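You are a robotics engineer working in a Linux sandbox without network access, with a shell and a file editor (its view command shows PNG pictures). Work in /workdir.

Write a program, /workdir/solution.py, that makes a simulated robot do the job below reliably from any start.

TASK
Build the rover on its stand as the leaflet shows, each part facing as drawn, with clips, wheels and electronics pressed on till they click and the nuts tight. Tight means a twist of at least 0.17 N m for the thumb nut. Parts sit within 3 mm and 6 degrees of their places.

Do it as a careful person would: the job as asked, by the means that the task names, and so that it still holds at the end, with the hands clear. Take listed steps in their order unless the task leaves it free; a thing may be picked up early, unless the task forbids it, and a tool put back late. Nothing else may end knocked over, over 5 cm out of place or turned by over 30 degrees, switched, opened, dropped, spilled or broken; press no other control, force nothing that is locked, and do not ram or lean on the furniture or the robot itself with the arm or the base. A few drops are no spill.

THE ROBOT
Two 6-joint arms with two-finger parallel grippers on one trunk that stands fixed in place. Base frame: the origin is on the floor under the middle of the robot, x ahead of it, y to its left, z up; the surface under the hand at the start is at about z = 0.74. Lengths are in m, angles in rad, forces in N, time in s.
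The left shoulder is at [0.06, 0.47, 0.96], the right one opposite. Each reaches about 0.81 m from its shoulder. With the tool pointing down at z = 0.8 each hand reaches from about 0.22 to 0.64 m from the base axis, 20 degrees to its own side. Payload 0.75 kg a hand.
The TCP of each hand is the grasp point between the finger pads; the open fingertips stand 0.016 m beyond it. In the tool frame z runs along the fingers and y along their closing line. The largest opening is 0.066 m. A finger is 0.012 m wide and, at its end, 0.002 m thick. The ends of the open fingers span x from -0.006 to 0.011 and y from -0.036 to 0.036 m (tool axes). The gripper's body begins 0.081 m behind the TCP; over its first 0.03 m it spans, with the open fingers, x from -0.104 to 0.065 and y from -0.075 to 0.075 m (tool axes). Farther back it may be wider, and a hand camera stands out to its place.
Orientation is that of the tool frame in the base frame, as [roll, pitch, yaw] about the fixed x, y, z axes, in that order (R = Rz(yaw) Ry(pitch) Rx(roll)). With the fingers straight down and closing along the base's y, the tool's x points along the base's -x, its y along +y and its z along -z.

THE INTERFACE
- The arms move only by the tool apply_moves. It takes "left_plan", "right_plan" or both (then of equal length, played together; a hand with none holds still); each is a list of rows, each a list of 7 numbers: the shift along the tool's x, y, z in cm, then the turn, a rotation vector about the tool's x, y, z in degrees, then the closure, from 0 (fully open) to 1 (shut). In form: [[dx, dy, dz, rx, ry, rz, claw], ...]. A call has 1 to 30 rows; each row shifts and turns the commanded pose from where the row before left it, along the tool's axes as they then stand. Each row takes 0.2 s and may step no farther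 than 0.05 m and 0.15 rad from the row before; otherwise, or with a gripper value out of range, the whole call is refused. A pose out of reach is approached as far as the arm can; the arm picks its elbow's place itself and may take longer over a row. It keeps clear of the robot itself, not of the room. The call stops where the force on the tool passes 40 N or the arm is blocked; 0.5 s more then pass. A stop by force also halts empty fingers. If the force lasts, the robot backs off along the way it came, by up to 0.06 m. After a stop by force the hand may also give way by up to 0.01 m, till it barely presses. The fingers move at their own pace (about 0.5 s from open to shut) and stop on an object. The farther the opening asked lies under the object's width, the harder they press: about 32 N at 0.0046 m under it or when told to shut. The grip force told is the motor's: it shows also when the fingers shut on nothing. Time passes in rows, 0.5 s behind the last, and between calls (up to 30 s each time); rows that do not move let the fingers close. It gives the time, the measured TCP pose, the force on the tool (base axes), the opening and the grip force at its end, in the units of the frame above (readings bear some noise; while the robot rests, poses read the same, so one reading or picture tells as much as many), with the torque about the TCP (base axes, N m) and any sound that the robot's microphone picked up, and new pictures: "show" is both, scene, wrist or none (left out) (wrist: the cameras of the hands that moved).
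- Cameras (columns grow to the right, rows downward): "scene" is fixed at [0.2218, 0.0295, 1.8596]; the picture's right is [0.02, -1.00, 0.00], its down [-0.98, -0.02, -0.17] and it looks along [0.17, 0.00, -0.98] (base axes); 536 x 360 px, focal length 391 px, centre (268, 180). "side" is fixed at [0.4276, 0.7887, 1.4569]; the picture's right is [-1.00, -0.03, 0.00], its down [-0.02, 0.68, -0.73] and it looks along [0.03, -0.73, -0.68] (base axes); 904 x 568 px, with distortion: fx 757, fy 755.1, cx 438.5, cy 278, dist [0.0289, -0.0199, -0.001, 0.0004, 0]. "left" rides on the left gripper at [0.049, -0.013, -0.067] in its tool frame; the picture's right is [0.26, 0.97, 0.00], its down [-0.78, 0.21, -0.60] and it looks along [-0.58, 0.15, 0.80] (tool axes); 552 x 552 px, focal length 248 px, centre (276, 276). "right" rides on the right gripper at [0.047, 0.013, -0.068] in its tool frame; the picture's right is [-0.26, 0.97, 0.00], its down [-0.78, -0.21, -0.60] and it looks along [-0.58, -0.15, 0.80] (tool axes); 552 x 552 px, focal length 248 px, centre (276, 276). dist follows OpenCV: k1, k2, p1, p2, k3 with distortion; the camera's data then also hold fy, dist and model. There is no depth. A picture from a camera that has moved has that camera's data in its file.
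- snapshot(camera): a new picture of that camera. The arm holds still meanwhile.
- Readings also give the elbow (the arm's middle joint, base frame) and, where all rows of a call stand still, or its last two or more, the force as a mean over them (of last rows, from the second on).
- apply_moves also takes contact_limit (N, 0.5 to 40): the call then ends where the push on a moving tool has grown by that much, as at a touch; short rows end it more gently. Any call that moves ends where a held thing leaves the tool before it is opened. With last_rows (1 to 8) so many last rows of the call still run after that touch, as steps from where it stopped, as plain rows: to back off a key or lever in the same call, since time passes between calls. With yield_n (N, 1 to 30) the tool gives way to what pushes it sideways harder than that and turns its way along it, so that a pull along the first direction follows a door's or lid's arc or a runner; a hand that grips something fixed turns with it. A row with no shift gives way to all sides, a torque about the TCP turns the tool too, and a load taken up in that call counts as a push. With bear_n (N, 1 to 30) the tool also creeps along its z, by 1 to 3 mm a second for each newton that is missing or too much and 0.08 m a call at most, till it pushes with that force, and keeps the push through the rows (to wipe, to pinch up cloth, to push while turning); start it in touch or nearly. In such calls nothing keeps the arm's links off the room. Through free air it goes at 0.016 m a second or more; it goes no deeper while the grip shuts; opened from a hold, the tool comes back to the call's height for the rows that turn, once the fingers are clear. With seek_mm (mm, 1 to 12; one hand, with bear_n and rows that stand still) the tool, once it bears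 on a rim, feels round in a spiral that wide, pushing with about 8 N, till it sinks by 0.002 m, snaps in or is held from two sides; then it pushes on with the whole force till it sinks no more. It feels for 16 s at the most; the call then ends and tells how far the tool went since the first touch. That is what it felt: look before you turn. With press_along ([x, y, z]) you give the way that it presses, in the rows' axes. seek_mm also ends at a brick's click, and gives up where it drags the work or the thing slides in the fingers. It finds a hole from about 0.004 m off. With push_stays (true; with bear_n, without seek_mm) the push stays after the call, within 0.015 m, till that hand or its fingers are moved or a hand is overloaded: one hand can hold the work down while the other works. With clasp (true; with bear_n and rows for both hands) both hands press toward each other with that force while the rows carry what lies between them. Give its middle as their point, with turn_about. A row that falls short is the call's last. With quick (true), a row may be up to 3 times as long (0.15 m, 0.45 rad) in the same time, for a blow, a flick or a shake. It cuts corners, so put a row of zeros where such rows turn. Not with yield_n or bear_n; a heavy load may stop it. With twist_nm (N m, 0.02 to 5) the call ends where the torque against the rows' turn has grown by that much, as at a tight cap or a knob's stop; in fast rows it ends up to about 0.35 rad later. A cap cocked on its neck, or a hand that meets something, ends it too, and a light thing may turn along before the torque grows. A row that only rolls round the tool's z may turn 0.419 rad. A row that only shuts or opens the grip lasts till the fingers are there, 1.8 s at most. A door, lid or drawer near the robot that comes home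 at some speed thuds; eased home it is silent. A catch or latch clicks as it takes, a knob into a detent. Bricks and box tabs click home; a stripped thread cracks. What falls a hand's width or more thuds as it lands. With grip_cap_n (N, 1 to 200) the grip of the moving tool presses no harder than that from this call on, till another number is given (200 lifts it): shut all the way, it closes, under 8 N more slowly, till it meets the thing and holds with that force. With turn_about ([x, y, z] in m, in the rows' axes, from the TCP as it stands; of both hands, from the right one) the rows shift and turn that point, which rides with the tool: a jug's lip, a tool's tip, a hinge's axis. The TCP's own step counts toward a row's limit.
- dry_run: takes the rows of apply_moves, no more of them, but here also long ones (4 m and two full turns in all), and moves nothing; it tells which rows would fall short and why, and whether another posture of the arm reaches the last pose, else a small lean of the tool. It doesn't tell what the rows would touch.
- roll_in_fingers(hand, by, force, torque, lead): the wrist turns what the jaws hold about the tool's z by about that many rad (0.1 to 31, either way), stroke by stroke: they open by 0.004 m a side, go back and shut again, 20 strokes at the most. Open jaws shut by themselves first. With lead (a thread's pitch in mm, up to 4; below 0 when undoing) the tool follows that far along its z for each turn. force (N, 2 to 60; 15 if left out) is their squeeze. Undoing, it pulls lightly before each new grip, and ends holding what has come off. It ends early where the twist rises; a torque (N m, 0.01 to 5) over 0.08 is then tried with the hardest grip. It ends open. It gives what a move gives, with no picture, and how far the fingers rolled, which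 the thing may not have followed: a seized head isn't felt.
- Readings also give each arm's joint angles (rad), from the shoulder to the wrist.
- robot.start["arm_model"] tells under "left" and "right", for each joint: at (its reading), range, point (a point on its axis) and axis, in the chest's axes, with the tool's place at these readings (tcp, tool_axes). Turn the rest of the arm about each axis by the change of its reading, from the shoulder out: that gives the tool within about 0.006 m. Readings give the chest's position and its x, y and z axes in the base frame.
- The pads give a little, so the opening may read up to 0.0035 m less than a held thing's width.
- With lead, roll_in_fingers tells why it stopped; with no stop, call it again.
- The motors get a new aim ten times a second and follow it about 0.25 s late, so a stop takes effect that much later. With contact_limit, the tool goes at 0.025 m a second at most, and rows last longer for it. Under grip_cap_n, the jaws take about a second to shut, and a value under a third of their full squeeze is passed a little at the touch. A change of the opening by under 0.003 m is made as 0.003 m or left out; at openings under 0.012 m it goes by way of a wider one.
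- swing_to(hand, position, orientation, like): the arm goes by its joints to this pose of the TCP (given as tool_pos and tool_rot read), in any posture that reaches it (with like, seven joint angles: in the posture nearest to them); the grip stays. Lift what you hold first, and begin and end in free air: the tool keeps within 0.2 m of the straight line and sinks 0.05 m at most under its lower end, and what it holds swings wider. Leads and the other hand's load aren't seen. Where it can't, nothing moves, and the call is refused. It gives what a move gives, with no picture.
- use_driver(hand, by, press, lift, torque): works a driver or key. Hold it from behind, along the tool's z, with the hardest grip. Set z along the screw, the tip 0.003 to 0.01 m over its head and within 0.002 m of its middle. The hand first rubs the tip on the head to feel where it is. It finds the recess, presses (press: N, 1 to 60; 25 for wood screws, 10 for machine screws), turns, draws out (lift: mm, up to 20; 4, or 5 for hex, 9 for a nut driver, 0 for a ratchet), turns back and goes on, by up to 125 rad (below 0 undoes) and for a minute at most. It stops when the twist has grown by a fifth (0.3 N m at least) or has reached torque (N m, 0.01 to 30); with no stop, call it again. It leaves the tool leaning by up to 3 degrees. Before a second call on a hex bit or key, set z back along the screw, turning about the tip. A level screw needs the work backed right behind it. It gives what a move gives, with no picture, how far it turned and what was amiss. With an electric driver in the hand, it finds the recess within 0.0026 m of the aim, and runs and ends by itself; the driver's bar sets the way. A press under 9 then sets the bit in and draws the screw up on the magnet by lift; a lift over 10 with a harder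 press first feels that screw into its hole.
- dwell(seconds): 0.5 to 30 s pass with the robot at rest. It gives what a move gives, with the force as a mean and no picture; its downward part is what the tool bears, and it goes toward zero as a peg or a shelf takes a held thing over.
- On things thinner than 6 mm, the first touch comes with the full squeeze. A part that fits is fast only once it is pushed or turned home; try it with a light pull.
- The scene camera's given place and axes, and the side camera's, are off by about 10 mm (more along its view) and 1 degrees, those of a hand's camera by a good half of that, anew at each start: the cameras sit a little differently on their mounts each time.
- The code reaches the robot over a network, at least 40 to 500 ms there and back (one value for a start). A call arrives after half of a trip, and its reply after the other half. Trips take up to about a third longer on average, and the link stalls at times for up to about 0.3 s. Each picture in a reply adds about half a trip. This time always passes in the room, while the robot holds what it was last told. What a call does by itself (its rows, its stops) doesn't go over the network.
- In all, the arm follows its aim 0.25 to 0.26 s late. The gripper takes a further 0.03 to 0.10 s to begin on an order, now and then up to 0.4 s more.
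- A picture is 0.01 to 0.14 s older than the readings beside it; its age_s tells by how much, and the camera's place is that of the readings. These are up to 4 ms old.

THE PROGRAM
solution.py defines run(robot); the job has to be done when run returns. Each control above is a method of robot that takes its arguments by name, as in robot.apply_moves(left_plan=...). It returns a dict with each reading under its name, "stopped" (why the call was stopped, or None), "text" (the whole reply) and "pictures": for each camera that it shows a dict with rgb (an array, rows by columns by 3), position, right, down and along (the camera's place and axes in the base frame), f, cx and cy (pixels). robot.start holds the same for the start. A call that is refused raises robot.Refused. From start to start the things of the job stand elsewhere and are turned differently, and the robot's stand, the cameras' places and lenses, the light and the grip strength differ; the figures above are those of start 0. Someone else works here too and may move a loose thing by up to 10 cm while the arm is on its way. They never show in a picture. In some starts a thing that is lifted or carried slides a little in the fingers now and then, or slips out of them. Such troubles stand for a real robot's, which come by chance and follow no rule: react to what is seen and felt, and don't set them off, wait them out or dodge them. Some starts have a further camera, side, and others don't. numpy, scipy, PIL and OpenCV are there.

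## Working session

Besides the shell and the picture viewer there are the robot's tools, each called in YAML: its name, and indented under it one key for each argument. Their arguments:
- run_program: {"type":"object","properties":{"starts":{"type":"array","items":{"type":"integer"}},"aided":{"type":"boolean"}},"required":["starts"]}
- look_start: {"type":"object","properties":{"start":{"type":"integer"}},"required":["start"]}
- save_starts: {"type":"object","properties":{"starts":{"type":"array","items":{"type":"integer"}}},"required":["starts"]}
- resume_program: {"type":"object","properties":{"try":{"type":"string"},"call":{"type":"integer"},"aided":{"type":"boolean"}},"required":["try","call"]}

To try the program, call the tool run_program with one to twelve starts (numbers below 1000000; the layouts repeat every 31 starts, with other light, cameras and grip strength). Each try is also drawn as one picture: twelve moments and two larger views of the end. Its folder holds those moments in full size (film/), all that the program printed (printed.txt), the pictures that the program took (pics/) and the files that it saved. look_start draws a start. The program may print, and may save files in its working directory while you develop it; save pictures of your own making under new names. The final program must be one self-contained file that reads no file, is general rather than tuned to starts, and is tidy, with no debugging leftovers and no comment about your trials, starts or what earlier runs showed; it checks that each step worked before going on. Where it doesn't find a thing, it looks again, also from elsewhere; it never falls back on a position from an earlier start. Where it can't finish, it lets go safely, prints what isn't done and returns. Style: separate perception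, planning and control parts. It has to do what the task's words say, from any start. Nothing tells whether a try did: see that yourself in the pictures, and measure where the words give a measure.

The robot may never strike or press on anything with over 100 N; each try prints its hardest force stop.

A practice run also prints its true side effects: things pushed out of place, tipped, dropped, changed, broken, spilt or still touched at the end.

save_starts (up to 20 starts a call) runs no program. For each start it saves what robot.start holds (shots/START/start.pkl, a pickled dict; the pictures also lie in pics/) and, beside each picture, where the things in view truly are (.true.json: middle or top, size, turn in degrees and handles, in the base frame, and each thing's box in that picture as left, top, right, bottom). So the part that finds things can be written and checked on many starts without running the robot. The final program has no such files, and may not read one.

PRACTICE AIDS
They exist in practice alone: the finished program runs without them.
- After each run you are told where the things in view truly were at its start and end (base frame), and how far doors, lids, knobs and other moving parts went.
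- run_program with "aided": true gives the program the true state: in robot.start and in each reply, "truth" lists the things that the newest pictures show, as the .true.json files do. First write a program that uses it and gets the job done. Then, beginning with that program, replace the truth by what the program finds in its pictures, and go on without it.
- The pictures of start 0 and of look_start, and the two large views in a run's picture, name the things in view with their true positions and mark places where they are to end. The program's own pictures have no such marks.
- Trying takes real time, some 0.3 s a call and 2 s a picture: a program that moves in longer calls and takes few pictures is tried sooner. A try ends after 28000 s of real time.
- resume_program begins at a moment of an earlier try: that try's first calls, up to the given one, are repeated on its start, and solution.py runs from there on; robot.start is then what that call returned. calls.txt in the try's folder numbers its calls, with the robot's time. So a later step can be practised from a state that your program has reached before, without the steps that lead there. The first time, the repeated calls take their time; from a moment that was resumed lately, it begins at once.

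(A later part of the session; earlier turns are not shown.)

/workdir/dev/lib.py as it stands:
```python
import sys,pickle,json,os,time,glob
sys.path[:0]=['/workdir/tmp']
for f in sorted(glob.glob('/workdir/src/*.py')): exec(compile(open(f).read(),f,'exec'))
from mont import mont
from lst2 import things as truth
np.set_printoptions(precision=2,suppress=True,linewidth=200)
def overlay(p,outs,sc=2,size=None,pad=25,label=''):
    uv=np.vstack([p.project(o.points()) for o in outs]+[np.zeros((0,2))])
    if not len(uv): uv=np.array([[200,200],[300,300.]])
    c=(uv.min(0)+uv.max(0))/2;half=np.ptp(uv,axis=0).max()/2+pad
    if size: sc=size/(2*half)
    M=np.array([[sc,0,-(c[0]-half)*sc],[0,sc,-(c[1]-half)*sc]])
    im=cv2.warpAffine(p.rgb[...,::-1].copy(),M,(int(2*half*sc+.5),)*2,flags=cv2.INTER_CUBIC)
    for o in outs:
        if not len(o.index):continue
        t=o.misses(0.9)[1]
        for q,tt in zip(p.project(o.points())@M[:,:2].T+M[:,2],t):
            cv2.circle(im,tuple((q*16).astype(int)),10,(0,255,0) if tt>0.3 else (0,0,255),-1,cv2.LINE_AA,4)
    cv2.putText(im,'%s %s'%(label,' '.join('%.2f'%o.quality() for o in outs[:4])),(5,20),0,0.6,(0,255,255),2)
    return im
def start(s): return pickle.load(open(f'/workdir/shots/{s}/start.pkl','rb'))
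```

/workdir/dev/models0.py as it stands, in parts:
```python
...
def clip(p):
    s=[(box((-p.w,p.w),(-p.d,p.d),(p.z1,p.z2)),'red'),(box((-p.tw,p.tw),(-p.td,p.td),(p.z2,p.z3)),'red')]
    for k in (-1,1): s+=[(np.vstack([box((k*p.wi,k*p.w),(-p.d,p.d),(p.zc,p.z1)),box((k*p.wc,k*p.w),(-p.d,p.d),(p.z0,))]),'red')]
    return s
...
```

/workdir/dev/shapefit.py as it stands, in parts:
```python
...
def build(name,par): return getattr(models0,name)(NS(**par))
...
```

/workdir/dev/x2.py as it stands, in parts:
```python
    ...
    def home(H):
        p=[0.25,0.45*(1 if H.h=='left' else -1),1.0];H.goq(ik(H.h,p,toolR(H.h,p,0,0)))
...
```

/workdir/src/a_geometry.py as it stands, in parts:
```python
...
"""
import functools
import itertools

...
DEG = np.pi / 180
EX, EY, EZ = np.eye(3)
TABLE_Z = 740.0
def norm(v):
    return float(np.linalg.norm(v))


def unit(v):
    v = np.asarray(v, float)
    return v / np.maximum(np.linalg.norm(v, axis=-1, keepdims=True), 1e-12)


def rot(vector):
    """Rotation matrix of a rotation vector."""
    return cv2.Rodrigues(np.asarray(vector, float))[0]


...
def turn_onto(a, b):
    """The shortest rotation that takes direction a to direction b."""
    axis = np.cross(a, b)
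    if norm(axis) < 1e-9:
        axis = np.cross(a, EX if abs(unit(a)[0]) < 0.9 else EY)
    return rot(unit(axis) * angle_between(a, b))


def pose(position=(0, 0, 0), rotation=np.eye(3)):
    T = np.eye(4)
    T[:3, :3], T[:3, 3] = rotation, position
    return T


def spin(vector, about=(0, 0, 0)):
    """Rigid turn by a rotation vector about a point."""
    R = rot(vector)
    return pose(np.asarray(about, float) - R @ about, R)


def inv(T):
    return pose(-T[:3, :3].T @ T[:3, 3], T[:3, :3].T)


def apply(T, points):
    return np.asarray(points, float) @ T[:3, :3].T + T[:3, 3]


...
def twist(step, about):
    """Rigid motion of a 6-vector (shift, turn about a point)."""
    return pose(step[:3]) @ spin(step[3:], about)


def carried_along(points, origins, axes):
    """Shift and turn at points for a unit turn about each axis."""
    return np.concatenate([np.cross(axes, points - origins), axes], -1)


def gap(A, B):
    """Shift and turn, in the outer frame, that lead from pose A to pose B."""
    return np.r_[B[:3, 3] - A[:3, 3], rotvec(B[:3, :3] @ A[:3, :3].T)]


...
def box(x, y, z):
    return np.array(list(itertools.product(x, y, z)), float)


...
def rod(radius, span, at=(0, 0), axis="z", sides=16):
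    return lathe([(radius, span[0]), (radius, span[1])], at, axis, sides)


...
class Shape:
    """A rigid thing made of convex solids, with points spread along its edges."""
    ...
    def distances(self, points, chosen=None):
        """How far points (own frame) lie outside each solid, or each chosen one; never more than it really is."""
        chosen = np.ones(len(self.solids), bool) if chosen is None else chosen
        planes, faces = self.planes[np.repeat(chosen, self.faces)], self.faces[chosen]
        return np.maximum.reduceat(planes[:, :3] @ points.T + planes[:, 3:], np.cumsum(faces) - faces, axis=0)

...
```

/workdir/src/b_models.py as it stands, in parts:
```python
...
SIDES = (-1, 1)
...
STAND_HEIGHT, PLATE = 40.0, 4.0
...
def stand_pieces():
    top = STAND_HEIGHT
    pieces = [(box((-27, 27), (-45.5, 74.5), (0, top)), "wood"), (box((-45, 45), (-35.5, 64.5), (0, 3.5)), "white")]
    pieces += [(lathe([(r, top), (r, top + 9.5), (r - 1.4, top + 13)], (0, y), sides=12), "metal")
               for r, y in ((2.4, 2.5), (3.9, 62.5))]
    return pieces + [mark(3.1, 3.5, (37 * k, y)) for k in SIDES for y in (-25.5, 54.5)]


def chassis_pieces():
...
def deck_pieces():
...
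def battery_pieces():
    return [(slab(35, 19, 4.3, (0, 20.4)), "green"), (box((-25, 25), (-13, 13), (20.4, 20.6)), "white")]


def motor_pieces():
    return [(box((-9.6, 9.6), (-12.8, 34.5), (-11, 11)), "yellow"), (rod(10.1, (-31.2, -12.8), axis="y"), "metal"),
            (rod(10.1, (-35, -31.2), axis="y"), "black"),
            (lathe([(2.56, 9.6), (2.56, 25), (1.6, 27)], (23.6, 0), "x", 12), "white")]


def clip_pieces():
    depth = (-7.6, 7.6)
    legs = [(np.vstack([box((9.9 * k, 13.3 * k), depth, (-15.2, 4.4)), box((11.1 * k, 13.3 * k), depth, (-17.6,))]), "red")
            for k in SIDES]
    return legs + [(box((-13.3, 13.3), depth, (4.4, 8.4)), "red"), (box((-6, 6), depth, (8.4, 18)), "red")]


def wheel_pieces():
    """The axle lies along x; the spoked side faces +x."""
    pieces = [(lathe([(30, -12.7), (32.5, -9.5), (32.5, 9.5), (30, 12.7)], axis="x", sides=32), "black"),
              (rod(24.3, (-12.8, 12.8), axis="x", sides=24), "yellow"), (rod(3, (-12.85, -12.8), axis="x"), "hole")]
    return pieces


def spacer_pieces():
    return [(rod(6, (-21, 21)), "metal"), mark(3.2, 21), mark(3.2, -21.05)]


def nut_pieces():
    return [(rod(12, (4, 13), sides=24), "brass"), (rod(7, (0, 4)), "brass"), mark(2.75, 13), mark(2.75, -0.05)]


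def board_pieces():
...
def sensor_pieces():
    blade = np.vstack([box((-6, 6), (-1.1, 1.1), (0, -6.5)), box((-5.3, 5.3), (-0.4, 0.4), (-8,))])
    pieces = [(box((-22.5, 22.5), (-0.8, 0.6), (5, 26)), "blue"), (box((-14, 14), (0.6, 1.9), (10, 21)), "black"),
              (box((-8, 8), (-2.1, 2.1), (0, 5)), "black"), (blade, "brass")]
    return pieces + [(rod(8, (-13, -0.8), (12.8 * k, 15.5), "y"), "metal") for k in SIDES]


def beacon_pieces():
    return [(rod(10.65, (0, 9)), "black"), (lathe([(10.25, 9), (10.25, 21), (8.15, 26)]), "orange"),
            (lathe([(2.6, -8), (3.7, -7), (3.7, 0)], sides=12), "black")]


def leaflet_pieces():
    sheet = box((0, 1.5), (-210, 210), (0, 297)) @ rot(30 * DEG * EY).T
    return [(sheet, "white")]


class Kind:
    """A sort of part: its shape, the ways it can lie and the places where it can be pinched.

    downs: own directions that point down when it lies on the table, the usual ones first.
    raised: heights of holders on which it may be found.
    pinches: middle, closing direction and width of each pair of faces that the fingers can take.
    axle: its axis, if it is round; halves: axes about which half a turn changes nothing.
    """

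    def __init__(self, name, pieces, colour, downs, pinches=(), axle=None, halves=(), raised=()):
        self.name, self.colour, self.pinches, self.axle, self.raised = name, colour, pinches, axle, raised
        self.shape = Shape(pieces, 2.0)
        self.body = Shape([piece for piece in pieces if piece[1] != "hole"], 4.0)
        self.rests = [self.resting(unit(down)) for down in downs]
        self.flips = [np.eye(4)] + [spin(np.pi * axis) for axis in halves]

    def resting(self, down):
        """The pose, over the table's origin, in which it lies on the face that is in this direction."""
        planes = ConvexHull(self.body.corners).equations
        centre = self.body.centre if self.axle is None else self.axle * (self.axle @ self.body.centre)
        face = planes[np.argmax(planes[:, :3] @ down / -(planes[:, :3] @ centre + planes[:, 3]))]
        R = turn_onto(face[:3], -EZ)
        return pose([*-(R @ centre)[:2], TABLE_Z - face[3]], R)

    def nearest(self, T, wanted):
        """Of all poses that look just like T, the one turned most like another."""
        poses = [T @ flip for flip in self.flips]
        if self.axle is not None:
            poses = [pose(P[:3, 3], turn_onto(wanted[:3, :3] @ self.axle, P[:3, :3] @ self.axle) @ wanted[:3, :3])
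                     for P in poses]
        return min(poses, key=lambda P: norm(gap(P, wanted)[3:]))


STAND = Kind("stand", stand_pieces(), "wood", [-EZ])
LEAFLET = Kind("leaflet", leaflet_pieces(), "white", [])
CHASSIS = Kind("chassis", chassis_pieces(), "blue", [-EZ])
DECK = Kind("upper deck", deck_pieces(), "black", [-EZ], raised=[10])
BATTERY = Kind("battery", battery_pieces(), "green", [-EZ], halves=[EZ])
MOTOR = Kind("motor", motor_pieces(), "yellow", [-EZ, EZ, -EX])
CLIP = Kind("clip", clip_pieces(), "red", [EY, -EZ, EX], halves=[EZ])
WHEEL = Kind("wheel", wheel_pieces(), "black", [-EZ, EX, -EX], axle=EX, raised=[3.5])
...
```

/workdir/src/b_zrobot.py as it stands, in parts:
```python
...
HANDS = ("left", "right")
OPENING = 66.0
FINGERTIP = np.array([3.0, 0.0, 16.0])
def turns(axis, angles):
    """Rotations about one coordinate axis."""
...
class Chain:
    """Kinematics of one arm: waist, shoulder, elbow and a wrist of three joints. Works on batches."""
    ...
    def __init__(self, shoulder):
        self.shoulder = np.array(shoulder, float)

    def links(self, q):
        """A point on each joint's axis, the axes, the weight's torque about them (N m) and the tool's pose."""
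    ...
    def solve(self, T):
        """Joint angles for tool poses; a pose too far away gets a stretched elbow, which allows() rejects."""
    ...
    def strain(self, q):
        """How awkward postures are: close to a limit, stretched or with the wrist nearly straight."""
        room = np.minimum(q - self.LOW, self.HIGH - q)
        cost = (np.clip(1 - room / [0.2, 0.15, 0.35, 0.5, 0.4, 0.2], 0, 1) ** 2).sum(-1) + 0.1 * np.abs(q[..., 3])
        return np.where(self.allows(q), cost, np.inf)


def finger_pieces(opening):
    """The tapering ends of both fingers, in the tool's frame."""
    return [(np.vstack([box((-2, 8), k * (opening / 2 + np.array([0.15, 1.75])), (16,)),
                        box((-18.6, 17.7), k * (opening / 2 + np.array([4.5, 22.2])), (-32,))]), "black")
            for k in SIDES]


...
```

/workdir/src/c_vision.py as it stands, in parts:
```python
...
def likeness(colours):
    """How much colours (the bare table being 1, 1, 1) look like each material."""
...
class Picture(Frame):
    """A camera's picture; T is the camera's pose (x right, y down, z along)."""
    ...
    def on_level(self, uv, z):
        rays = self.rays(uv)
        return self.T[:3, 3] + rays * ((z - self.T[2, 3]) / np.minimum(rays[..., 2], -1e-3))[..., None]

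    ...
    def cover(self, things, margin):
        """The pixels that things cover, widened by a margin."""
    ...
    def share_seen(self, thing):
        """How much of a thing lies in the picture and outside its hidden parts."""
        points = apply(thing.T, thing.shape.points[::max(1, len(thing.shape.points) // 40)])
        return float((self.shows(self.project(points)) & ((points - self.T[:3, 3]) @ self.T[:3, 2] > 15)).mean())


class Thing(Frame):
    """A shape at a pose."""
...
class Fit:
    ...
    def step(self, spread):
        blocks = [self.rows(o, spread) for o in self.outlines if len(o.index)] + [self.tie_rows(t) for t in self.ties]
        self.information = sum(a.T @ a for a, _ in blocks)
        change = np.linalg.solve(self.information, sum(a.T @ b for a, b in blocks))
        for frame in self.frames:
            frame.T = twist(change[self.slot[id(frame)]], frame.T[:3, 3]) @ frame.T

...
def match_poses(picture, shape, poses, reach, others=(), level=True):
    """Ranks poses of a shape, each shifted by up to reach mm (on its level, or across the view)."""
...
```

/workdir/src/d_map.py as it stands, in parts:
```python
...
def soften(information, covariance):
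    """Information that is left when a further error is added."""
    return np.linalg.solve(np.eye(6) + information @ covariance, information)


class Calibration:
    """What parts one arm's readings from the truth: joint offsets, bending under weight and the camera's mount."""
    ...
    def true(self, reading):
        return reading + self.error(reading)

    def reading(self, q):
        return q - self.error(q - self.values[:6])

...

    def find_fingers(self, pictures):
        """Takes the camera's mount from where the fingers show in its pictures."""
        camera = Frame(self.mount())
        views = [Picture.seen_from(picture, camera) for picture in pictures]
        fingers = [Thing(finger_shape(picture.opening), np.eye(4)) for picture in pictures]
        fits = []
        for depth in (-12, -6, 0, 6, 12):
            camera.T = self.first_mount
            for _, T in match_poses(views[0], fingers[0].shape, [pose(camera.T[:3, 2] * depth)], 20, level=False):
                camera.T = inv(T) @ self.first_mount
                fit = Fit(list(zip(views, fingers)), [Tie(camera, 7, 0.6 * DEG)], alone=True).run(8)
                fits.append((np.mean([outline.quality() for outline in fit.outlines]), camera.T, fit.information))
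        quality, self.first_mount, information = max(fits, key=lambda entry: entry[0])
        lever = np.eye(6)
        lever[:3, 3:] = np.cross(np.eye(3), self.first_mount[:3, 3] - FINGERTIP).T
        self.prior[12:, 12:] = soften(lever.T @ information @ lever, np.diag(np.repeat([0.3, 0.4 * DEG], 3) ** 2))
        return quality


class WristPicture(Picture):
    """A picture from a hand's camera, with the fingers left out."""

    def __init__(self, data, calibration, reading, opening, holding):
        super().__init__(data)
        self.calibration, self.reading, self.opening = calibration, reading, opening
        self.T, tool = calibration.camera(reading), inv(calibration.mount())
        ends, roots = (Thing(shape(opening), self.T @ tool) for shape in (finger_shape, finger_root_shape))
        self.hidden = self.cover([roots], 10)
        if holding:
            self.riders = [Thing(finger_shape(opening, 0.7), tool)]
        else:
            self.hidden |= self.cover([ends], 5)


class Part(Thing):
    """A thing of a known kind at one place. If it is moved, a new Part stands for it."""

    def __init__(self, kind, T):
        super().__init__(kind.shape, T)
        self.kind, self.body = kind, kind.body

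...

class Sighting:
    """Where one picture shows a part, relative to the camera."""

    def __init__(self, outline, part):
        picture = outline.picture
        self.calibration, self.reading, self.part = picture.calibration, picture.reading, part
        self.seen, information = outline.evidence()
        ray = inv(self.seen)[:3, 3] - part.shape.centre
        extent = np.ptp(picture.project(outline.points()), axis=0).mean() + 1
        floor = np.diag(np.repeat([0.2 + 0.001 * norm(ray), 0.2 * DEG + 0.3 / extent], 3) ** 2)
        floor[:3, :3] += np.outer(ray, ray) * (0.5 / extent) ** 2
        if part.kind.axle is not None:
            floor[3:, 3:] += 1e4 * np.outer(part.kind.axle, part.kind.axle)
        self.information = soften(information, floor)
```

```bash
cd /workdir; python3 - <<'E'
p='src/b_models.py';s=open(p).read()
s=s[:s.index('class Kind:')]+'''class Kind:
    """A sort of part: its shape, the ways it can lie and the places where it can be pinched.

    downs: own directions that point down when it lies on the table, the usual ones first.
    perches: heights of its origin at which it may be found upright on a holder.
    pinches: middle, closing direction and width of each pair of faces that the fingers can take.
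    axle: its axis, if it is round; halves: axes about which half a turn changes nothing.
    """

    def __init__(self, name, pieces, colour, downs, pinches=(), axle=None, halves=(), perches=()):
        self.name, self.colour, self.pinches, self.axle = name, colour, pinches, axle
        self.shape, self.body = Shape(pieces, 2.0), solid_body(pieces)
        self.flips = [np.eye(4)] + [spin(np.pi * axis) for axis in halves]
        self.rests = [self.resting(unit(down)) for down in downs]
        self.perches = [pose((0, 0, TABLE_Z + height)) for height in perches]

    def resting(self, down):
        """The pose, over the base's origin, in which it lies on the table on its face in this direction."""
        planes = ConvexHull(self.body.corners).equations
        centre = self.body.centre if self.axle is None else self.axle * (self.axle @ self.body.centre)
        face = planes[np.argmax(planes[:, :3] @ down / -(planes[:, :3] @ centre + planes[:, 3]))]
        R = turn_onto(face[:3], -EZ)
        return pose([*-(R @ centre)[:2], TABLE_Z - face[3]], R)

    def nearest(self, T, wanted):
        """Of all poses that look just like T, the one turned most like another."""
        poses = [T @ flip for flip in self.flips]
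        if self.axle is not None:
            poses = [pose(P[:3, 3], turn_onto(wanted[:3, :3] @ self.axle, P[:3, :3] @ self.axle) @ wanted[:3, :3])
                     for P in poses]
        return min(poses, key=lambda P: norm(gap(P, wanted)[3:]))

    def settled(self, T):
        """The pose nearest to T in which it lies on the table or a holder."""
        options = []
        for rest, flip in itertools.product(self.rests + self.perches, self.flips):
            up = (rest @ flip)[2, :3]
            if self.axle is not None:
                lengthwise = up @ self.axle
                across = unit(T[2, :3] - self.axle * (T[2, :3] @ self.axle) + 1e-9 * EY)
                up = lengthwise * self.axle + np.sqrt(max(0.0, 1 - lengthwise ** 2)) * across
            options.append(pose([*T[:2, 3], rest[2, 3]], turn_onto(T[:3, :3] @ up, EZ) @ T[:3, :3]))
        return min(options, key=lambda P: norm(gap(T, P) * [1, 1, 1, 100, 100, 100]))


def solid_body(pieces):
    return Shape([piece for piece in pieces if piece[1] != "hole"], 4.0)


STAND = Kind("stand", stand_pieces(), "wood", [-EZ])
LEAFLET = Kind("leaflet", leaflet_pieces(), "white", [], perches=[0])
CHASSIS = Kind("chassis", chassis_pieces(), "blue", [-EZ], perches=[23.7, STAND_HEIGHT + PLATE])
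DECK = Kind("upper deck", deck_pieces(), "black", [-EZ], perches=[16])
BATTERY = Kind("battery", battery_pieces(), "green", [-EZ], halves=[EZ])
MOTOR = Kind("motor", motor_pieces(), "yellow", [-EZ, EZ, -EX])
CLIP = Kind("clip", clip_pieces(), "red", [EY, -EZ, EX], halves=[EZ])
WHEEL = Kind("wheel", wheel_pieces(), "black", [EX, -EX], axle=EX, perches=[36])
SPACER = Kind("spacer", spacer_pieces(), "metal", [-EZ, EX], axle=EZ, halves=[EX], perches=[29])
NUT = Kind("thumb nut", nut_pieces(), "brass", [-EZ, EZ], axle=EZ)
BOARD = Kind("board", board_pieces(), "green", [-EZ])
SENSOR = Kind("sensor", sensor_pieces(), "blue", [-EY, EY, (0, -0.4, 1), (1, -0.2, 0.3), (-1, -0.2, 0.3)])
BEACON = Kind("beacon", beacon_pieces(), "orange", [EX, EZ], axle=EZ)
'''
open(p,'w').write(s)

p='src/b_zrobot.py';s=open(p).read()
s='\n\n'+s[:s.index('def finger_pieces')].lstrip('\n')+'''def finger_pieces(opening, margin=0.0):
    """The tapering ends of both fingers, in the tool's frame."""
    wider = margin * np.array([-1, 1])
    return [(np.vstack([box((-2, 8) + wider, k * (opening / 2 + np.array([0.15, 1.75]) + wider), (16 + margin,)),
                        box((-18.6, 17.7) + 2 * wider, k * (opening / 2 + np.array([4.5, 22.2]) + 2 * wider), (-32,))]),
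             "black") for k in SIDES]


def finger_root_pieces(opening):
    levels = [((-18.6, 17.7), (4.5, 22.2), -32), ((-25, 28), (5, 25), -41), ((-28, 28), (6, 25), -55),
              ((-20, 20), (3, 25), -73)]
    return [(np.vstack([box(x, k * (opening / 2 + np.array(y)), (z,)) for x, y, z in levels]), "black") for k in SIDES]


def finger_shape(opening, margin=0.0):
    return Shape(finger_pieces(opening, margin), 1.5)


def finger_root_shape(opening):
    return Shape(finger_root_pieces(opening), 50)


@functools.lru_cache(maxsize=None)
def gripper_shape(hand, opening):
    """Fingers, rail, motor, wrist, the housing behind and the camera in front."""
    camera = -15 if hand == "left" else 15
    body = [box((-24, 24), (-78, 78), (-102, -70)), box((-38, 30), (-30, 30), (-225, -100)),
            np.vstack([box((-109,), (-26, 26), (-120, -86)), box((-36,), (-26, 26), (-145, -100))]),
            np.vstack([box((43, 70), (camera - 15, camera + 15), (-95, -64)),
                       box((22,), (camera - 7, camera + 7), (-90, -76))])]
    return Shape(finger_pieces(opening) + finger_root_pieces(opening) + [(corners, "black") for corners in body], 5)


def trunk_shape():
    """The platform that carries the arms, and their feet."""
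    feet = [(rod(105, (800, 990), (60, 470 * k)), "black") for k in SIDES]
    return Shape(feet + [(box((-100, 182), (-680, 680), (760, 845)), "black")], 20)
'''
s=s.replace("        self.shoulder = np.array(shoulder, float)\n","        self.shoulder = np.array(shoulder, float)\n")
open(p,'w').write(s)

p='src/d_map.py';s=open(p).read()
a=s.index('    def find_fingers');b=s.index('class Sighting')
s=s[:a]+'''    def find_fingers(self, pictures):
        """Takes the camera's mount from where the open fingers show, against the background of several pictures."""
        view = copy.copy(pictures[0])
        view.levels, view.hidden = np.mean([p.levels for p in pictures], 0).astype(np.uint16), 0 * view.hidden
        fingers, fits = Thing(finger_shape(OPENING), np.eye(4)), []
        for depth in (-12, -6, 0, 6, 12):
            view.T = self.first_mount
            for _, T in match_poses(view, fingers.shape, [pose(view.T[:3, 2] * depth)], 20, level=False):
                view.T = inv(T) @ self.first_mount
                fit = Fit([(view, fingers)], [Tie(view, 7, 0.6 * DEG)]).run(8)
                fits.append((fit.quality(fingers)[0], view.T, fit.information))
        quality, self.first_mount, information = max(fits, key=lambda entry: entry[0])
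        note("fingers", round(quality, 2), self.first_mount[:3, 3])  #D
        lever = np.eye(6)
        lever[:3, 3:] = np.cross(np.eye(3), self.first_mount[:3, 3] - FINGERTIP).T
        self.prior[12:, 12:] = soften(lever.T @ information @ lever, np.diag(np.repeat([0.3, 0.4 * DEG], 3) ** 2))


class WristPicture(Picture):
    """A picture from a hand's camera, with the fingers left out."""

    def __init__(self, data, calibration, reading, opening, holding):
        super().__init__(data)
        self.calibration, self.reading, self.opening, self.holding = calibration, reading, opening, holding
        self.screen()

    def place(self):
        self.T = self.calibration.camera(self.reading)

    def screen(self):
        self.place()
        tool = inv(self.calibration.mount())
        self.hidden = self.cover([Thing(finger_root_shape(self.opening), self.T @ tool)], 10)
        if self.holding:
            self.riders = [Thing(finger_shape(self.opening, 0.7), tool)]
        else:
            self.hidden |= self.cover([Thing(finger_shape(self.opening, 0.7), self.T @ tool)], 2)


class Part(Thing):
    """A thing of a known kind at one place. Once it has moved, a new Part stands for it."""

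    def __init__(self, kind, T):
        super().__init__(kind.shape, T)
        self.kind, self.body = kind, kind.body

    def middle(self):
        return apply(self.T, self.shape.centre)


'''+s[b:]+'''

class World:
    """What stands where, as far as the pictures have told."""

    def __init__(self, calibrations):
        self.calibrations, self.sightings = calibrations, []
        self.parts, self.clutter = [], [Thing(trunk_shape(), np.eye(4))]

    def of(self, kind):
        return [part for part in self.parts if part.kind is kind]

    def obstacles(self, without=None):
        return [Thing(part.body, part.T) for part in self.parts if part is not without] + self.clutter

    def register(self, picture, reach=4, parts=None, slack=1.0):
        """Sets a picture's camera by the known parts in it, and notes where it shows them. Returns their qualities."""
        parts = [part for part in (self.parts if parts is None else parts)
                 if picture.share_seen(part) > 0.15 and norm(part.middle() - picture.T[:3, 3]) < 12 * part.shape.radius + 200]
        stand_ins = [Thing(part.shape, part.T) for part in parts]
        ties = [Tie(picture, 2 * slack, 0.4 * DEG * slack)] + [Tie(thing, slack, slack * DEG) for thing in stand_ins]
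        others = [part for part in self.parts if part not in parts]
        fit = Fit([(picture, thing) for thing in stand_ins], ties, others).run(reach, 400)
        qualities = {}
        for part, outline in zip(parts, fit.outlines):
            if outline.weight.sum() > 6:
                qualities[part] = outline.quality()
                if qualities[part] > 0.4:
                    self.sightings.append(Sighting(outline, part))
        return qualities

    def adjust(self, rounds=3):
        """Finds the calibrations and the parts' poses that agree best with all sightings."""
        parts = list(dict.fromkeys(sighting.part for sighting in self.sightings))
        first = 18 * len(self.calibrations)
        slots = {part: first + 6 * k + np.arange(6) for k, part in enumerate(parts)}
        for turn in range(rounds):
            leniency = 4.0 * 3 ** (rounds - 1 - turn)
            information, pull = np.zeros((first + 6 * len(parts),) * 2), np.zeros(first + 6 * len(parts))
            for number, calibration in enumerate(self.calibrations):
                own = 18 * number + np.arange(18)
                information[np.ix_(own, own)] += calibration.prior
                pull[own] -= calibration.prior @ calibration.values
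                for part, slope, weights, miss in self.terms(calibration, leniency):
                    index = np.r_[own, slots[part]]
                    information[np.ix_(index, index)] += slope.T @ weights @ slope
                    pull[index] -= slope.T @ weights @ miss
            for part, index in slots.items():
                weights, miss = self.lying(part, leniency)
                information[index, index] += weights + np.repeat([30.0, 0.3], 3) ** -2
                pull[index] += weights * miss
            change = np.linalg.solve(information, pull)
            for number, calibration in enumerate(self.calibrations):
                calibration.values = calibration.values + change[18 * number:18 * number + 18]
            for part, index in slots.items():
                part.T = twist(change[index], part.T[:3, 3]) @ part.T

    def terms(self, calibration, leniency):
        """For each sighting by one arm: its part, and the slope, weights and size of its miss."""
        sightings = [sighting for sighting in self.sightings if sighting.calibration is calibration]
        if not sightings:
            return
        cameras, slopes = calibration.slopes(np.array([s.reading for s in sightings]),
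                                             np.array([s.part.T[:3, 3] for s in sightings]))
        for sighting, camera, slope in zip(sightings, cameras, slopes):
            seen = camera @ sighting.seen
            T = sighting.part.T if sighting.part.kind.axle is None else sighting.part.kind.nearest(sighting.part.T, seen)
            axes = np.kron(np.eye(2), seen[:3, :3])
            miss, weights = gap(seen, T), axes @ sighting.information @ axes.T
            sighting.miss, sighting.chi = miss, miss @ weights @ miss  #D
            yield sighting.part, np.c_[-slope, np.eye(6)], weights / (1 + miss @ weights @ miss / leniency ** 2), miss

    @staticmethod
    def lying(part, leniency):
        """Weights and misses of a part's height and lean, if it seems to lie flat."""
        miss = gap(part.T, part.kind.settled(part.T))
        weights = np.array([0, 0, 0.3 ** -2, (0.2 * DEG) ** -2, (0.2 * DEG) ** -2, 0])
        if part.kind not in (STAND, LEAFLET):
            weights = weights / (1 + weights @ miss ** 2 / (1.5 * leniency) ** 2) ** 2
        return weights, miss
'''
open(p,'w').write(s)
p='src/a_geometry.py';s=open(p).read()
s=s.replace("import functools\n","import copy\nimport functools\n")
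open(p,'w').write(s)
E
cat > src/f_planning.py <<'E'


# ======================================================================================
# Planning: room around the hand, routes and viewpoints
# ======================================================================================

FAR = 30.0


def clearance(a, b):
    """The least distance between two things (below 0 if they overlap), or FAR if it is more."""
    to_a = inv(a.T) @ b.T
    spheres = a.shape.distances(apply(to_a, b.shape.centres)) - b.shape.radii
    near_a, near_b = (spheres < FAR).any(1), (spheres < FAR).any(0)
    if not near_a.any():
        return FAR
    least = FAR
    for shape, chosen, points in ((a.shape, near_a, apply(to_a, b.shape.probes)),
                                  (b.shape, near_b, apply(inv(to_a), a.shape.probes))):
        centres, radii = shape.centres[chosen], shape.radii[chosen, None]
        low, high = np.maximum((centres - radii).min(0), shape.low), np.minimum((centres + radii).max(0), shape.high)
        points = points[((points > low - least) & (points < high + least)).all(1)]
        if len(points):
            least = min(least, float(shape.distances(points, chosen).min()))
    return least


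class Room:
    """Tells how much room moving things have among obstacles."""

    def __init__(self, obstacles):
        self.obstacles = obstacles
        corners = [apply(thing.T, thing.shape.corners) for thing in obstacles]
        self.low, self.high = np.array([c.min(0) for c in corners]), np.array([c.max(0) for c in corners])

    def around(self, thing, enough=-np.inf):
        """The least distance to an obstacle; the search ends early once it is under enough."""
        corners = apply(thing.T, thing.shape.corners)
        apart = np.maximum(self.low - corners.max(0), corners.min(0) - self.high).max(1)
        least = FAR
        for number in np.argsort(apart):
            if apart[number] >= least or least < enough:
                break
            least = min(least, clearance(thing, self.obstacles[number]))
        return least


def height_over_table(thing):
    return float((thing.shape.corners @ thing.T[2, :3]).min() + thing.T[2, 3] - TABLE_Z)


def straight(chain, T, shift, step=8.0):
    """Postures that move the tool from a pose along a line, as nearly as the joints allow."""
    shares = np.linspace(0, 1, max(2, int(np.ceil(norm(shift) / step)) + 1))
    poses = np.repeat(T[None], len(shares), 0)
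    poses[:, :3, 3] += shares[:, None] * shift
    q = chain.solve(poses)
    q[:, [3, 5]] = np.unwrap(q[:, [3, 5]], axis=0)
    return np.clip(q, chain.LOW + 1e-6, chain.HIGH - 1e-6)


def sweep(start, end, step=20.0):
    """Postures on the way from one to another, about a step apart at the hand."""
    length = np.abs(end - start) @ [600, 600, 500, 150, 250, 110]
    return start + (end - start) * np.linspace(0, 1, int(length / step) + 2)[:, None]


class Router:
    """Finds free ways for a hand and what it holds. Bodies are things placed in the tool's frame."""

    RISES = (0, 45, 90, 150, 230)

    def __init__(self, chain, bodies, room):
        self.chain, self.bodies, self.room = chain, bodies, room

    def margin(self, postures, enough):
        least = FAR
        for T in self.chain.tool(np.array(postures)):
            for body in self.bodies:
                moved = Thing(body.shape, T @ body.T)
                least = min(least, height_over_table(moved), self.room.around(moved, enough))
            if least < enough:
                break
        return least

    def exits(self, q):
        """Ways up from a posture that come no nearer to anything than is safe."""
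        T, needed, ways = self.chain.tool(q), min(self.margin([q], -5) - 1.5, 5), []
        for rise in self.RISES:
            way = np.vstack([q, straight(self.chain, T, rise * EZ, 15)[1:]]) if rise else q[None]
            if rise and (np.abs(np.diff(way, axis=0)).max() > 0.6 or self.margin(way[len(ways[-1]):], needed) < needed):
                break
            ways.append(way)
        return ways

    def route(self, start, end):
        """Legs from one posture to another, or None."""
        pairs = sorted(itertools.product(self.exits(start), self.exits(end)), key=lambda pair: len(pair[0]) + len(pair[1]))
        for wanted, folded in itertools.product((22, 9), (False, True)):
            for up, down in pairs:
                stops = [up[-1], down[-1]]
                if folded:
                    stops[1:1] = [np.r_[q[0], -0.55, 1.9, q[3:]] for q in stops]
                if self.margin(stops, wanted) < wanted:
                    continue
                if all(self.margin(sweep(a, b), wanted) >= wanted for a, b in zip(stops, stops[1:])):
                    return [leg for leg in [up, *zip(stops, stops[1:]), down[::-1]] if len(leg) > 1]
        return None


def viewpoints(chain, mount, target, distance, direction, near, roll=None):
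    """Postures, the best first, in which the camera has a point in the clear part of its picture."""
    aim = mount[:3, :3] @ unit([0, -0.38, 1])
    leans = [rot(lean * DEG * np.array([np.cos(a), np.sin(a), 0])) for lean in (0, 10, 20, 30, 42, 55)
             for a in np.arange(12 if lean else 1) * np.pi / 6]
    rolls = turns(2, np.arange(18) * np.pi / 9) @ turn_onto(aim, EZ)
    R = (turn_onto(EZ, direction) @ np.array(leans)[:, None] @ rolls).reshape(-1, 3, 3)
    poses = np.repeat(np.eye(4)[None], len(R), 0)
    poses[:, :3, :3], poses[:, :3, 3] = R, target - R @ (aim * distance + mount[:3, 3])
    q = chain.solve(poses)
    cost = chain.strain(q) + 2.5 * np.arccos(np.clip(R @ aim @ unit(direction), -1, 1))
    cost += 0.1 * np.abs(q - near).sum(1) if roll is None else 0.6 * np.abs(q[:, 5] - roll)
    return [q[k] for k in np.argsort(cost) if np.isfinite(cost[k])]
E
cat > src/g_control.py <<'E'


# ======================================================================================
# Control: one arm
# ======================================================================================

class Arm:
    """Moves one arm by its joints, allowing for their give and friction. Poses and postures are true ones."""

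    STIFFNESS = np.array([45.0, 250, 230, 12, 115, 12])
    SAG = np.array([0, 2.85, 2.0, 0, 4.0, 0]) / 1000
    FRICTION = np.array([2.0, 3.5, 3.0, 1.0, 1.0, 2.0]) / 1000
    LOAD_FRICTION = np.array([0, 1.35, 0.2, 0, 0, 0]) / 1000
    DEADBAND = np.array([0.25, 0.5, 0.5, 1.0, 1.0, 2.0]) / 1000

    def __init__(self, robot, hand):
        self.robot, self.hand, side = robot, hand, 1 if hand == "left" else -1
        self.signs = np.array([-side, 1, 1, -side, 1, -side])
        self.chain = Chain((60, 470 * side, 960))
        self.home = np.array([0.35 * side, -0.5, 2.2, 0, 1.4, 0])
        self.closure, self.trim, self.held = 0.0, np.zeros((3, 6)), None
        self.read(robot.start)
        mount = inv(self.chain.tool(self.reading)) @ Picture(robot.start["pictures"][hand]).T
        self.calibration = Calibration(self.chain, mount)
        self.command, self.lost = self.reading, True

    def read(self, reply):
        """Takes over a reply's readings; the tool's pose sharpens the joint angles."""
        q = np.array(reply[self.hand + "_joint angles"])[[0, 1, 3, 4, 5, 6]] * self.signs
        told = pose(np.array(reply[self.hand + "_tool_pos"]) * 1000,
                    Rotation.from_euler("xyz", reply[self.hand + "_tool_rot"]).as_matrix())
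        origins, axes, _, T = self.chain.links(q)
        weights = np.repeat([1 / 0.08, 1 / 0.001], 3)
        slope = carried_along(T[:3, 3], origins, axes).T * weights[:, None]
        self.reading = q + np.linalg.solve(slope.T @ slope + np.eye(6) / 0.001 ** 2, slope.T @ (gap(T, told) * weights))
        self.opening = reply[self.hand + "_width"] * 1000
        self.force = np.array(reply.get(self.hand + "_mean force") or reply[self.hand + "_ft_force"])
        self.reply = reply

    def posture(self):
        return self.calibration.true(self.reading)

    def tool(self):
        return self.chain.tool(self.posture())

    def lead(self, q, way):
        """How far the command has to lie beyond a posture that is reached in this direction."""
        torque = self.chain.links(q)[2]
        drag = way * (self.FRICTION + self.LOAD_FRICTION * np.abs(torque))
        return drag - self.SAG * torque + self.trim[np.asarray(way, int), np.arange(6)]

    def synchronise(self):
        """Makes the robot's own aim known again. Only in free air."""
        command = self.reading + self.lead(self.reading, np.zeros(6)) if self.lost is True else self.lost
        T = self.chain.tool(command)
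        self.read(self.robot.swing_to(hand=self.hand, position=(T[:3, 3] / 1000).tolist(),
                                      orientation=Rotation.from_matrix(T[:3, :3]).as_euler("xyz").tolist(),
                                      like=np.insert(command * self.signs, 2, 0).tolist()))
        self.command, self.lost = command, False

    def rows(self, commands):
        """Rows of apply_moves that lead through commanded postures, each with the posture it ends in."""
        rows, last = [], self.command
        for command in commands:
            for count in itertools.count(1):
                postures = last + (command - last) * np.linspace(0, 1, count + 1)[:, None]
                poses = self.chain.tool(postures)
                steps = np.array([gap(np.eye(4), inv(a) @ b) for a, b in zip(poses, poses[1:])])
                if np.linalg.norm(steps[:, :3], axis=1).max() < 48 and np.linalg.norm(steps[:, 3:], axis=1).max() < 0.145:
                    break
            rows += [([*step[:3] / 10, *step[3:] / DEG, self.closure], q) for step, q in zip(steps, postures[1:])]
            last = command
        return rows

    def send(self, rows, **options):
        """Plays rows. Returns False if the robot stopped or fell short."""
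        while rows:
            count = 30 if len(rows) > 34 else len(rows) if len(rows) <= 30 else len(rows) - 5
            batch, rows = rows[:count], rows[count:]
            plan = {self.hand + "_plan": [[float(value) for value in row] for row, _ in batch]}
            reply = self.robot.apply_moves(**plan, **({} if rows else options))
            self.read(reply)
            self.command = batch[-1][1]
            if reply["stopped"] or "out of reach" in reply["text"] or "would meet" in reply["text"]:
                note("STOPPED", self.hand, reply["stopped"], reply["text"][:300])  #D
                self.command, self.lost = self.reading, True
                return False
        return True

    def follow(self, path, still=0, push=None, learn=True, **options):
        """Goes through postures, a row for each; at the end it may push with a force (N) at the fingertips."""
        q, command, commands, way = self.reading, self.command, [], np.zeros(6)
        for goal in self.calibration.reading(np.array(path)):
            way = np.where(np.abs(goal - q) > self.DEADBAND, np.sign(goal - q), 0)
            q = np.where(way, goal, q)
            low, high = q + self.lead(q, -np.ones(6)), q + self.lead(q, np.ones(6))
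            command = np.where(way < 0, low, np.where(way > 0, high, np.clip(command, np.minimum(low, high), high)))
            commands.append(command)
        if push is not None:
            origins, axes, _, T = self.chain.links(q)
            torque = carried_along(apply(T, FINGERTIP), origins, axes)[:, :3] @ push / 1000
            commands += [command + share * torque / self.STIFFNESS for share in (0.35, 0.7, 1)]
        done = self.send(self.rows(commands + commands[-1:] * still), **options)
        note_move(self, q, way)  #D
        if done and learn and push is None:
            self.trim[way.astype(int), np.arange(6)] += 0.35 * np.clip(q - self.reading, -0.01, 0.01) * np.abs(way)
        return done

    def paced(self, leg, speed):
        """Postures along a leg, a row apart, that start and end gently. Speed: mm a row."""
        leg = np.array(leg)
        fine = np.vstack([leg[:1]] + [sweep(a, b, 40)[1:] for a, b in zip(leg, leg[1:])])
        poses = self.chain.tool(fine)
        steps = np.array([gap(a, b) for a, b in zip(poses, poses[1:])])
        lengths = np.maximum(np.linalg.norm(steps[:, :3], axis=1) / speed, np.linalg.norm(steps[:, 3:], axis=1) / 0.14)
        marks = np.r_[0, np.cumsum(np.maximum(lengths, np.abs(np.diff(fine, axis=0)).max(1) / 0.2) + 1e-9)]
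        count = int(np.ceil(marks[-1] + 1.5))
        pace = np.minimum(1, 0.25 + 0.4 * np.minimum(np.arange(count), np.arange(count)[::-1]))
        at = np.cumsum(pace) / pace.sum() * marks[-1]
        return [np.array([np.interp(mark, marks, column) for column in fine.T]) for mark in at]

    def travel(self, legs, **options):
        if self.lost is not False:
            self.synchronise()
        return self.follow([q for leg in legs for q in self.paced(leg, 40)], **options)

    def set_opening(self, opening):
        self.closure = float(np.clip(1 - opening / OPENING, 0, 1))
        self.send(self.rows([self.command] * 3))

    def picture(self):
        """The picture that came with the last move, or a new one."""
        data = (self.reply.get("pictures") or {}).get(self.hand) if self.reply is not self.robot.start else None
        if data is None:
            self.send(self.rows([self.command] * 2), show="wrist")
            data = self.reply["pictures"].get(self.hand) or self.robot.snapshot(camera=self.hand)["pictures"][self.hand]
        self.reply = {**self.reply, "pictures": None}
        return WristPicture(data, self.calibration, self.reading, self.opening, self.held is not None)

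    def bodies(self):
        """The gripper and its load, in the tool's frame."""
        gripper = Thing(gripper_shape(self.hand, round(self.opening)), np.eye(4))
        return [gripper] + ([Thing(self.held.body, self.held.T)] if self.held else [])
E
cat > src/e_finder.py <<'E'


# ======================================================================================
# Perception: finding things
# ======================================================================================

def placed(T, x, y, yaw):
    return pose((x, y, 0), rot(yaw * EZ)) @ T


def find_leaflet(picture):
    """The quality and pose of the best place for the leaflet in an overview picture."""
    found = []
    for x, y in itertools.product((580, 700, 820), (-240, -120, 0, 120, 240)):
        poses = [placed(LEAFLET.perches[0], x, y, yaw * DEG) for yaw in range(-28, 29, 4)]
        found += match_poses(picture, LEAFLET.shape, poses, 70)[:1]
    results = [(0.0, None)]
    for _, T in sorted(found, key=lambda entry: -entry[0])[:4]:
        leaflet = Part(LEAFLET, T)
        fit = Fit([(picture, leaflet)], [Tie(leaflet, (30, 30, 3), (DEG, DEG, 0.1))]).run(8, 300)
        quality, length = fit.quality(leaflet)
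        results.append((quality * length / (length + 60), leaflet.T))
    return max(results, key=lambda entry: entry[0])


def blobs(picture, mask, height, least, most):
    """Places over the table of the patches of a mask whose area, in square mm, lies in a range."""
    _, _, stats, middles = cv2.connectedComponentsWithStats(mask.astype(np.uint8))
    spots = picture.on_level(middles[1:], TABLE_Z + height)
    rays = spots - picture.T[:3, 3]
    depth = rays @ picture.T[:3, 2]
    area = stats[1:, 4] * (depth / picture.f) ** 2 * depth / np.linalg.norm(rays, axis=1)
    return spots[(area > least) & (area < most) & (np.abs(spots[:, 0] - 520) < 340) & (np.abs(spots[:, 1]) < 720)]


def find_stand(picture, others):
    """The quality and pose of the best place for the stand in an overview picture."""
    wood = likeness(picture.levels / picture.SCALE)[..., MATERIAL["wood"]] > 0.4
    results = [(0.0, None)]
    for x, y, _ in blobs(picture, wood & (picture.cover(others, 1) == 0), 35, 2000, 20000):
        poses = [placed(STAND.rests[0], x, y, yaw * DEG) for yaw in range(-132, -47, 6)]
        for _, T in match_poses(picture, STAND.shape, poses, 30)[:1]:
            stand = Part(STAND, T)
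            fit = Fit([(picture, stand)], [Tie(stand, (10, 10, 8), (DEG, DEG, 0.2))]).run(4, 300)
            results.append((fit.quality(stand)[0], stand.T))
    return max(results, key=lambda entry: entry[0])


def follow_up(picture, part, reach, others):
    """Finds a known part in a picture whose camera is only roughly known, and moves the camera to suit."""
    poses = [spin(yaw * DEG * EZ, part.middle()) @ part.T for yaw in range(-9, 10, 3)]
    poses = [pose(unit(part.middle() - picture.T[:3, 3]) * depth) @ T for T in poses for depth in (-14, 0, 14)]
    first, results = picture.T, [(0.0, picture.T)]
    for _, T in match_poses(picture, part.shape, poses, reach, level=False)[:3]:
        picture.T = part.T @ inv(T) @ first
        fit = Fit([(picture, part)], [Tie(picture, 15, 4 * DEG)], others).run(10, 400)
        results.append((fit.quality(part)[0], picture.T))
    quality, picture.T = max(results, key=lambda entry: entry[0])
    return quality
E
cat > src/h_job.py <<'E'


# ======================================================================================
# The job
# ======================================================================================

class Trouble(Exception):
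    """A step did not go as planned."""


class Station:
    """Both arms and their map: looking and getting about."""

    def __init__(self, robot):
        self.robot = robot
        self.arms = [Arm(robot, hand) for hand in HANDS]
        self.world = World([arm.calibration for arm in self.arms])

    def router(self, arm):
        return Router(arm.chain, arm.bodies(), Room(self.world.obstacles()))

    def go(self, arm, q, **options):
        """Takes an arm to a posture by a free way, after sending the other one home."""
        for other in self.arms:
            if other is not arm and np.abs(other.posture() - other.home).max() > 0.2 and q is not arm.home:
                self.go(other, other.home)
        legs = self.router(arm).route(arm.posture(), q)
        if legs is None:
            raise Trouble("no free way")
        if not arm.travel(legs, **options):
            raise Trouble("the arm was stopped on its way")

    def view(self, arm, target, distance, direction=-EZ, roll=None):
        """A picture of a point from about that far and that direction, or None if there is no such place."""
        router = self.router(arm)
        for q in viewpoints(arm.chain, arm.calibration.mount(), target, distance, direction, arm.posture(), roll)[:60]:
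            if router.margin([q], 25) >= 25:
                self.go(arm, q, still=2, show="wrist")
                return arm.picture()
        return None

    def get_bearings(self):
        """Finds the leaflet and the stand in the fixed cameras, and calibrates both arms on the stand."""
        for arm in self.arms:
            arm.lost = arm.home
            arm.synchronise()
        cameras = [name for name in ("scene", "side") if name in self.robot.start["pictures"]]
        pictures = [Picture(self.robot.snapshot(camera=name)["pictures"][name]) for name in cameras]
        leaflet = Part(LEAFLET, max(map(find_leaflet, pictures), key=lambda entry: entry[0])[1])
        stand = Part(STAND, max((find_stand(p, [leaflet]) for p in pictures), key=lambda entry: entry[0])[1])
        note("leaflet", leaflet.T[:3, 3], "stand", stand.T[:3, 3])  #D
        self.world.parts += [leaflet, stand]
        for arm in self.arms:
            outward = unit((stand.middle() - arm.chain.shoulder) * [1, 1, 0])
            aside = np.cross(EZ, outward)
            views = [(260, 0.3, 0, 0), (230, 0.4, 0.5, 1.3), (230, 0.4, -0.5, -1.3), (230, 1.0, 0, 0), (220, 0.7, 0, 2.6)]
            pictures = [self.view(arm, stand.middle(), distance, unit(out * outward + side * aside - EZ), roll)
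                        for distance, out, side, roll in views]
            pictures = [picture for picture in pictures if picture]
            arm.calibration.find_fingers(pictures)
            for picture in pictures:
                picture.screen()
                quality = follow_up(picture, stand, 55, [leaflet])
                note("stand view", round(quality, 2), gap(picture.T, arm.calibration.camera(picture.reading)))  #D
                if quality > 0.4:
                    self.world.register(picture, 2, [stand])
                    self.world.adjust(5)

    def survey(self):
        """Pictures of the whole table."""
        pictures = []
        for arm in self.arms[::-1]:
            side = np.sign(arm.chain.shoulder[1])
            for x, y in ((300, 80), (480, 80), (660, 120), (660, 320), (480, 290), (300, 290), (320, 500), (490, 500), (660, 520)):
                pictures.append(self.view(arm, np.array([x, y * side, TABLE_Z]), 320))
        return [picture for picture in pictures if picture]
E
cat > dev/head.py <<'E'
import pickle as _pickle, os as _os, time as _time, sys as _sys, traceback as _tb
np.set_printoptions(precision=2,suppress=True,linewidth=220)
_LOG=[None];_CALLS=[0];_T0=_time.process_time();_SIM=[0]
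def note(*a):
    s=f'[{_CALLS[0]} {_SIM[0]:.0f}s cpu{_time.process_time()-_T0:.0f}] '+' '.join(str(x) for x in a)
    if _LOG[0]: _LOG[0].write(s+'\n');_LOG[0].flush()
    else: print(s)
_MOVES=[]
def note_move(arm,q,way): _MOVES.append((_CALLS[0],arm.hand,q,way,arm.reading,arm.command,arm.force,arm.trim.copy()))
class Recorder:
    def __init__(s,robot):
        s.robot=robot;s.start=robot.start;s.Refused=robot.Refused;s.f=open('tape.pkl','wb');s.dump('start',{},robot.start)
    def dump(s,name,k,r):
        r=dict(r)
        if name!='start' and r.get('pictures'): r['pictures']={c:{a:(cv2.imencode('.png',b)[1] if a=='rgb' else b) for a,b in p.items()} for c,p in r['pictures'].items()}
        _pickle.dump((_CALLS[0],name,k,r),s.f);s.f.flush()
    def __getattr__(s,name):
        def call(**k):
            _CALLS[0]+=1
            r=getattr(s.robot,name)(**k);_SIM[0]=r.get('time_s',_SIM[0]);s.dump(name,k,r);return r
        return call
def read_tape(path):
    out=[]
    with open(path,'rb') as f:
        while True:
            try: out.append(_pickle.load(f))
            except (EOFError,_pickle.UnpicklingError): return out
def unpack(r):
    r=dict(r)
    if r.get('pictures'): r['pictures']={c:{a:(cv2.imdecode(b,1) if a=='rgb' and b.ndim<3 else b) for a,b in p.items()} for c,p in r['pictures'].items()}
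    return r
class Replay:
    class Refused(Exception): pass
    class End(BaseException): pass
    def __init__(s,path,at=None):
        s.tape=read_tape(path+'/tape.pkl');s.start=s.tape[0][3];s.k=0
        if at is not None: s.k=[t[0] for t in s.tape].index(at)
    def __getattr__(s,name):
        def call(**k):
            s.k+=1
            if s.k>=len(s.tape): raise s.End()
            n,nm,kk,r=s.tape[s.k];_CALLS[0]=n;_SIM[0]=r.get('time_s',_SIM[0])
            assert nm==name,(n,nm,name)
            return unpack(r)
        return call
class _P(_pickle.Pickler):
    def persistent_id(s,o):
        if isinstance(o,(Recorder,Replay)): return ('robot',)
        if isinstance(o,Kind): return ('kind',o.name)
        if isinstance(o,type) and globals().get(o.__name__) is o and o.__module__==Kind.__module__: return ('class',o.__name__)
        if isinstance(o,Shape):
            for k in globals().values():
                if isinstance(k,Kind):
                    if k.shape is o: return ('shape',k.name)
                    if k.body is o: return ('body',k.name)
    def reducer_override(s,o):
        if type(o).__module__==Kind.__module__ and not isinstance(o,type) and hasattr(o,'__dict__') and globals().get(type(o).__name__) is type(o):
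            import copyreg
            return copyreg._reconstructor,(type(o),object,None),o.__dict__
        return NotImplemented
def save_state(o,path):
    with open(path,'wb') as f: _P(f).dump((_CALLS[0],o))
def load_state(path,robot=None):
    kinds={k.name:k for k in globals().values() if isinstance(k,Kind)}
    class U(_pickle.Unpickler):
        def persistent_load(s,p):
            return robot if p[0]=='robot' else globals()[p[1]] if p[0]=='class' else kinds[p[1]] if p[0]=='kind' else getattr(kinds[p[1]],p[0])
    n,o=U(open(path,'rb')).load();_CALLS[0]=n;return o
E
cat > dev/t_survey.py <<'E'
def run(robot):
    _LOG[0]=open('log.txt','w');robot=Recorder(robot)
    try:
        st=Station(robot);st.get_bearings();pics=st.survey()
        save_state((st,pics),'survey.pkl');note('done')
    except Exception: note(_tb.format_exc());print('FAILED')
    _pickle.dump(_MOVES,open('moves.pkl','wb'))
E
cat > build.sh <<'E'
#!/bin/bash
# build.sh TAIL  -> dev build ; build.sh -> final build
cd /workdir
if [ -n "$1" ]; then cat src/*.py dev/head.py "$@" > solution.py; else cat src/*.py | grep -v '  #D$' > solution.py; fi
python3 -c "import ast;ast.parse(open('solution.py').read())"
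E
chmod +x build.sh; sed -i "s#^from mont import mont#exec(compile(open('/workdir/dev/head.py').read(),'head','exec'))\nfrom mont import mont#" dev/lib.py
cat > tmp/t1.py <<'E'
exec(open('dev/lib.py').read())
stands=pickle.load(open('dev/stands.pkl','rb'))
for s in range(31):
    t=time.time();p=Picture(start(s)['pictures']['scene']);q,T=find_leaflet(p);q2,S=find_stand(p,[Part(LEAFLET,T)])
    print(s,'%.2f'%q,T[:2,3].round(),'%.2f'%q2,None if S is None else (S-stands[s])[:2,3].round(),round(time.time()-t,1),end=' | ' if s%3<2 else '\n')
E
python3 tmp/t1.py
```

```text
0 0.80 [717. 189.] 0.74 [0. 0.] 1.4 | 1 0.82 [692. -30.] 0.76 [10. 10.] 1.5 | 2 0.78 [ 770. -112.] 0.61 [36.  6.] 1.2
3 0.85 [709.   3.] 0.75 [0. 0.] 1.5 | 4 0.61 [624.  98.] 0.79 [-0.  0.] 1.5 | 5 0.80 [679. -49.] 0.80 [-0.  0.] 1.3
6 0.80 [673. 189.] 0.48 [ 8. 13.] 1.3 | 7 0.77 [685.  32.] 0.68 [-0. -0.] 1.2 | 8 0.73 [649.  48.] 0.79 [-0. -0.] 1.8
9 0.72 [719. -50.] 0.24 [  6. 356.] 1.6 | 10 0.83 [ 638. -100.] 0.73 [-0.  0.] 1.1 | 11 0.84 [633. -72.] 0.63 [1. 5.] 1.2
12 0.84 [620.  56.] 0.78 [-0. -0.] 1.6 | 13 0.85 [553.   6.] 0.74 [0. 0.] 1.4 | 14 0.85 [619. -58.] 0.74 [-0.  0.] 1.3
15 0.79 [607. 209.] 0.82 [-0.  0.] 1.7 | 16 0.83 [619. 112.] 0.70 [ 0. -0.] 1.6 | 17 0.81 [ 708. -204.] 0.67 [ 0. -0.] 1.7
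18 0.86 [603.  77.] 0.74 [-0.  0.] 1.5 | 19 0.74 [694. -48.] 0.75 [ 1. -0.] 1.4 | 20 0.65 [607. 130.] 0.80 [-0.  0.] 1.5
21 0.86 [677.  35.] 0.46 [ -9. -11.] 1.1 | 22 0.75 [632. -32.] 0.57 [-18.  -7.] 1.4 | 23 0.74 [589.   4.] 0.62 [13. 14.] 1.2
24 0.69 [740.  77.] 0.73 [0. 0.] 1.8 | 25 0.66 [616. 189.] 0.78 [-0. -0.] 1.4 | 26 0.77 [601. -81.] 0.76 [-0.  0.] 1.4
27 0.75 [640. -71.] 0.74 [-0.  0.] 1.4 | 28 0.77 [713.  22.] 0.83 [-0. -0.] 1.6 | 29 0.82 [691.  47.] 0.77 [-0.  0.] 1.7
30 0.77 [688.  36.] 0.65 [1. 0.] 1.5 | 
```

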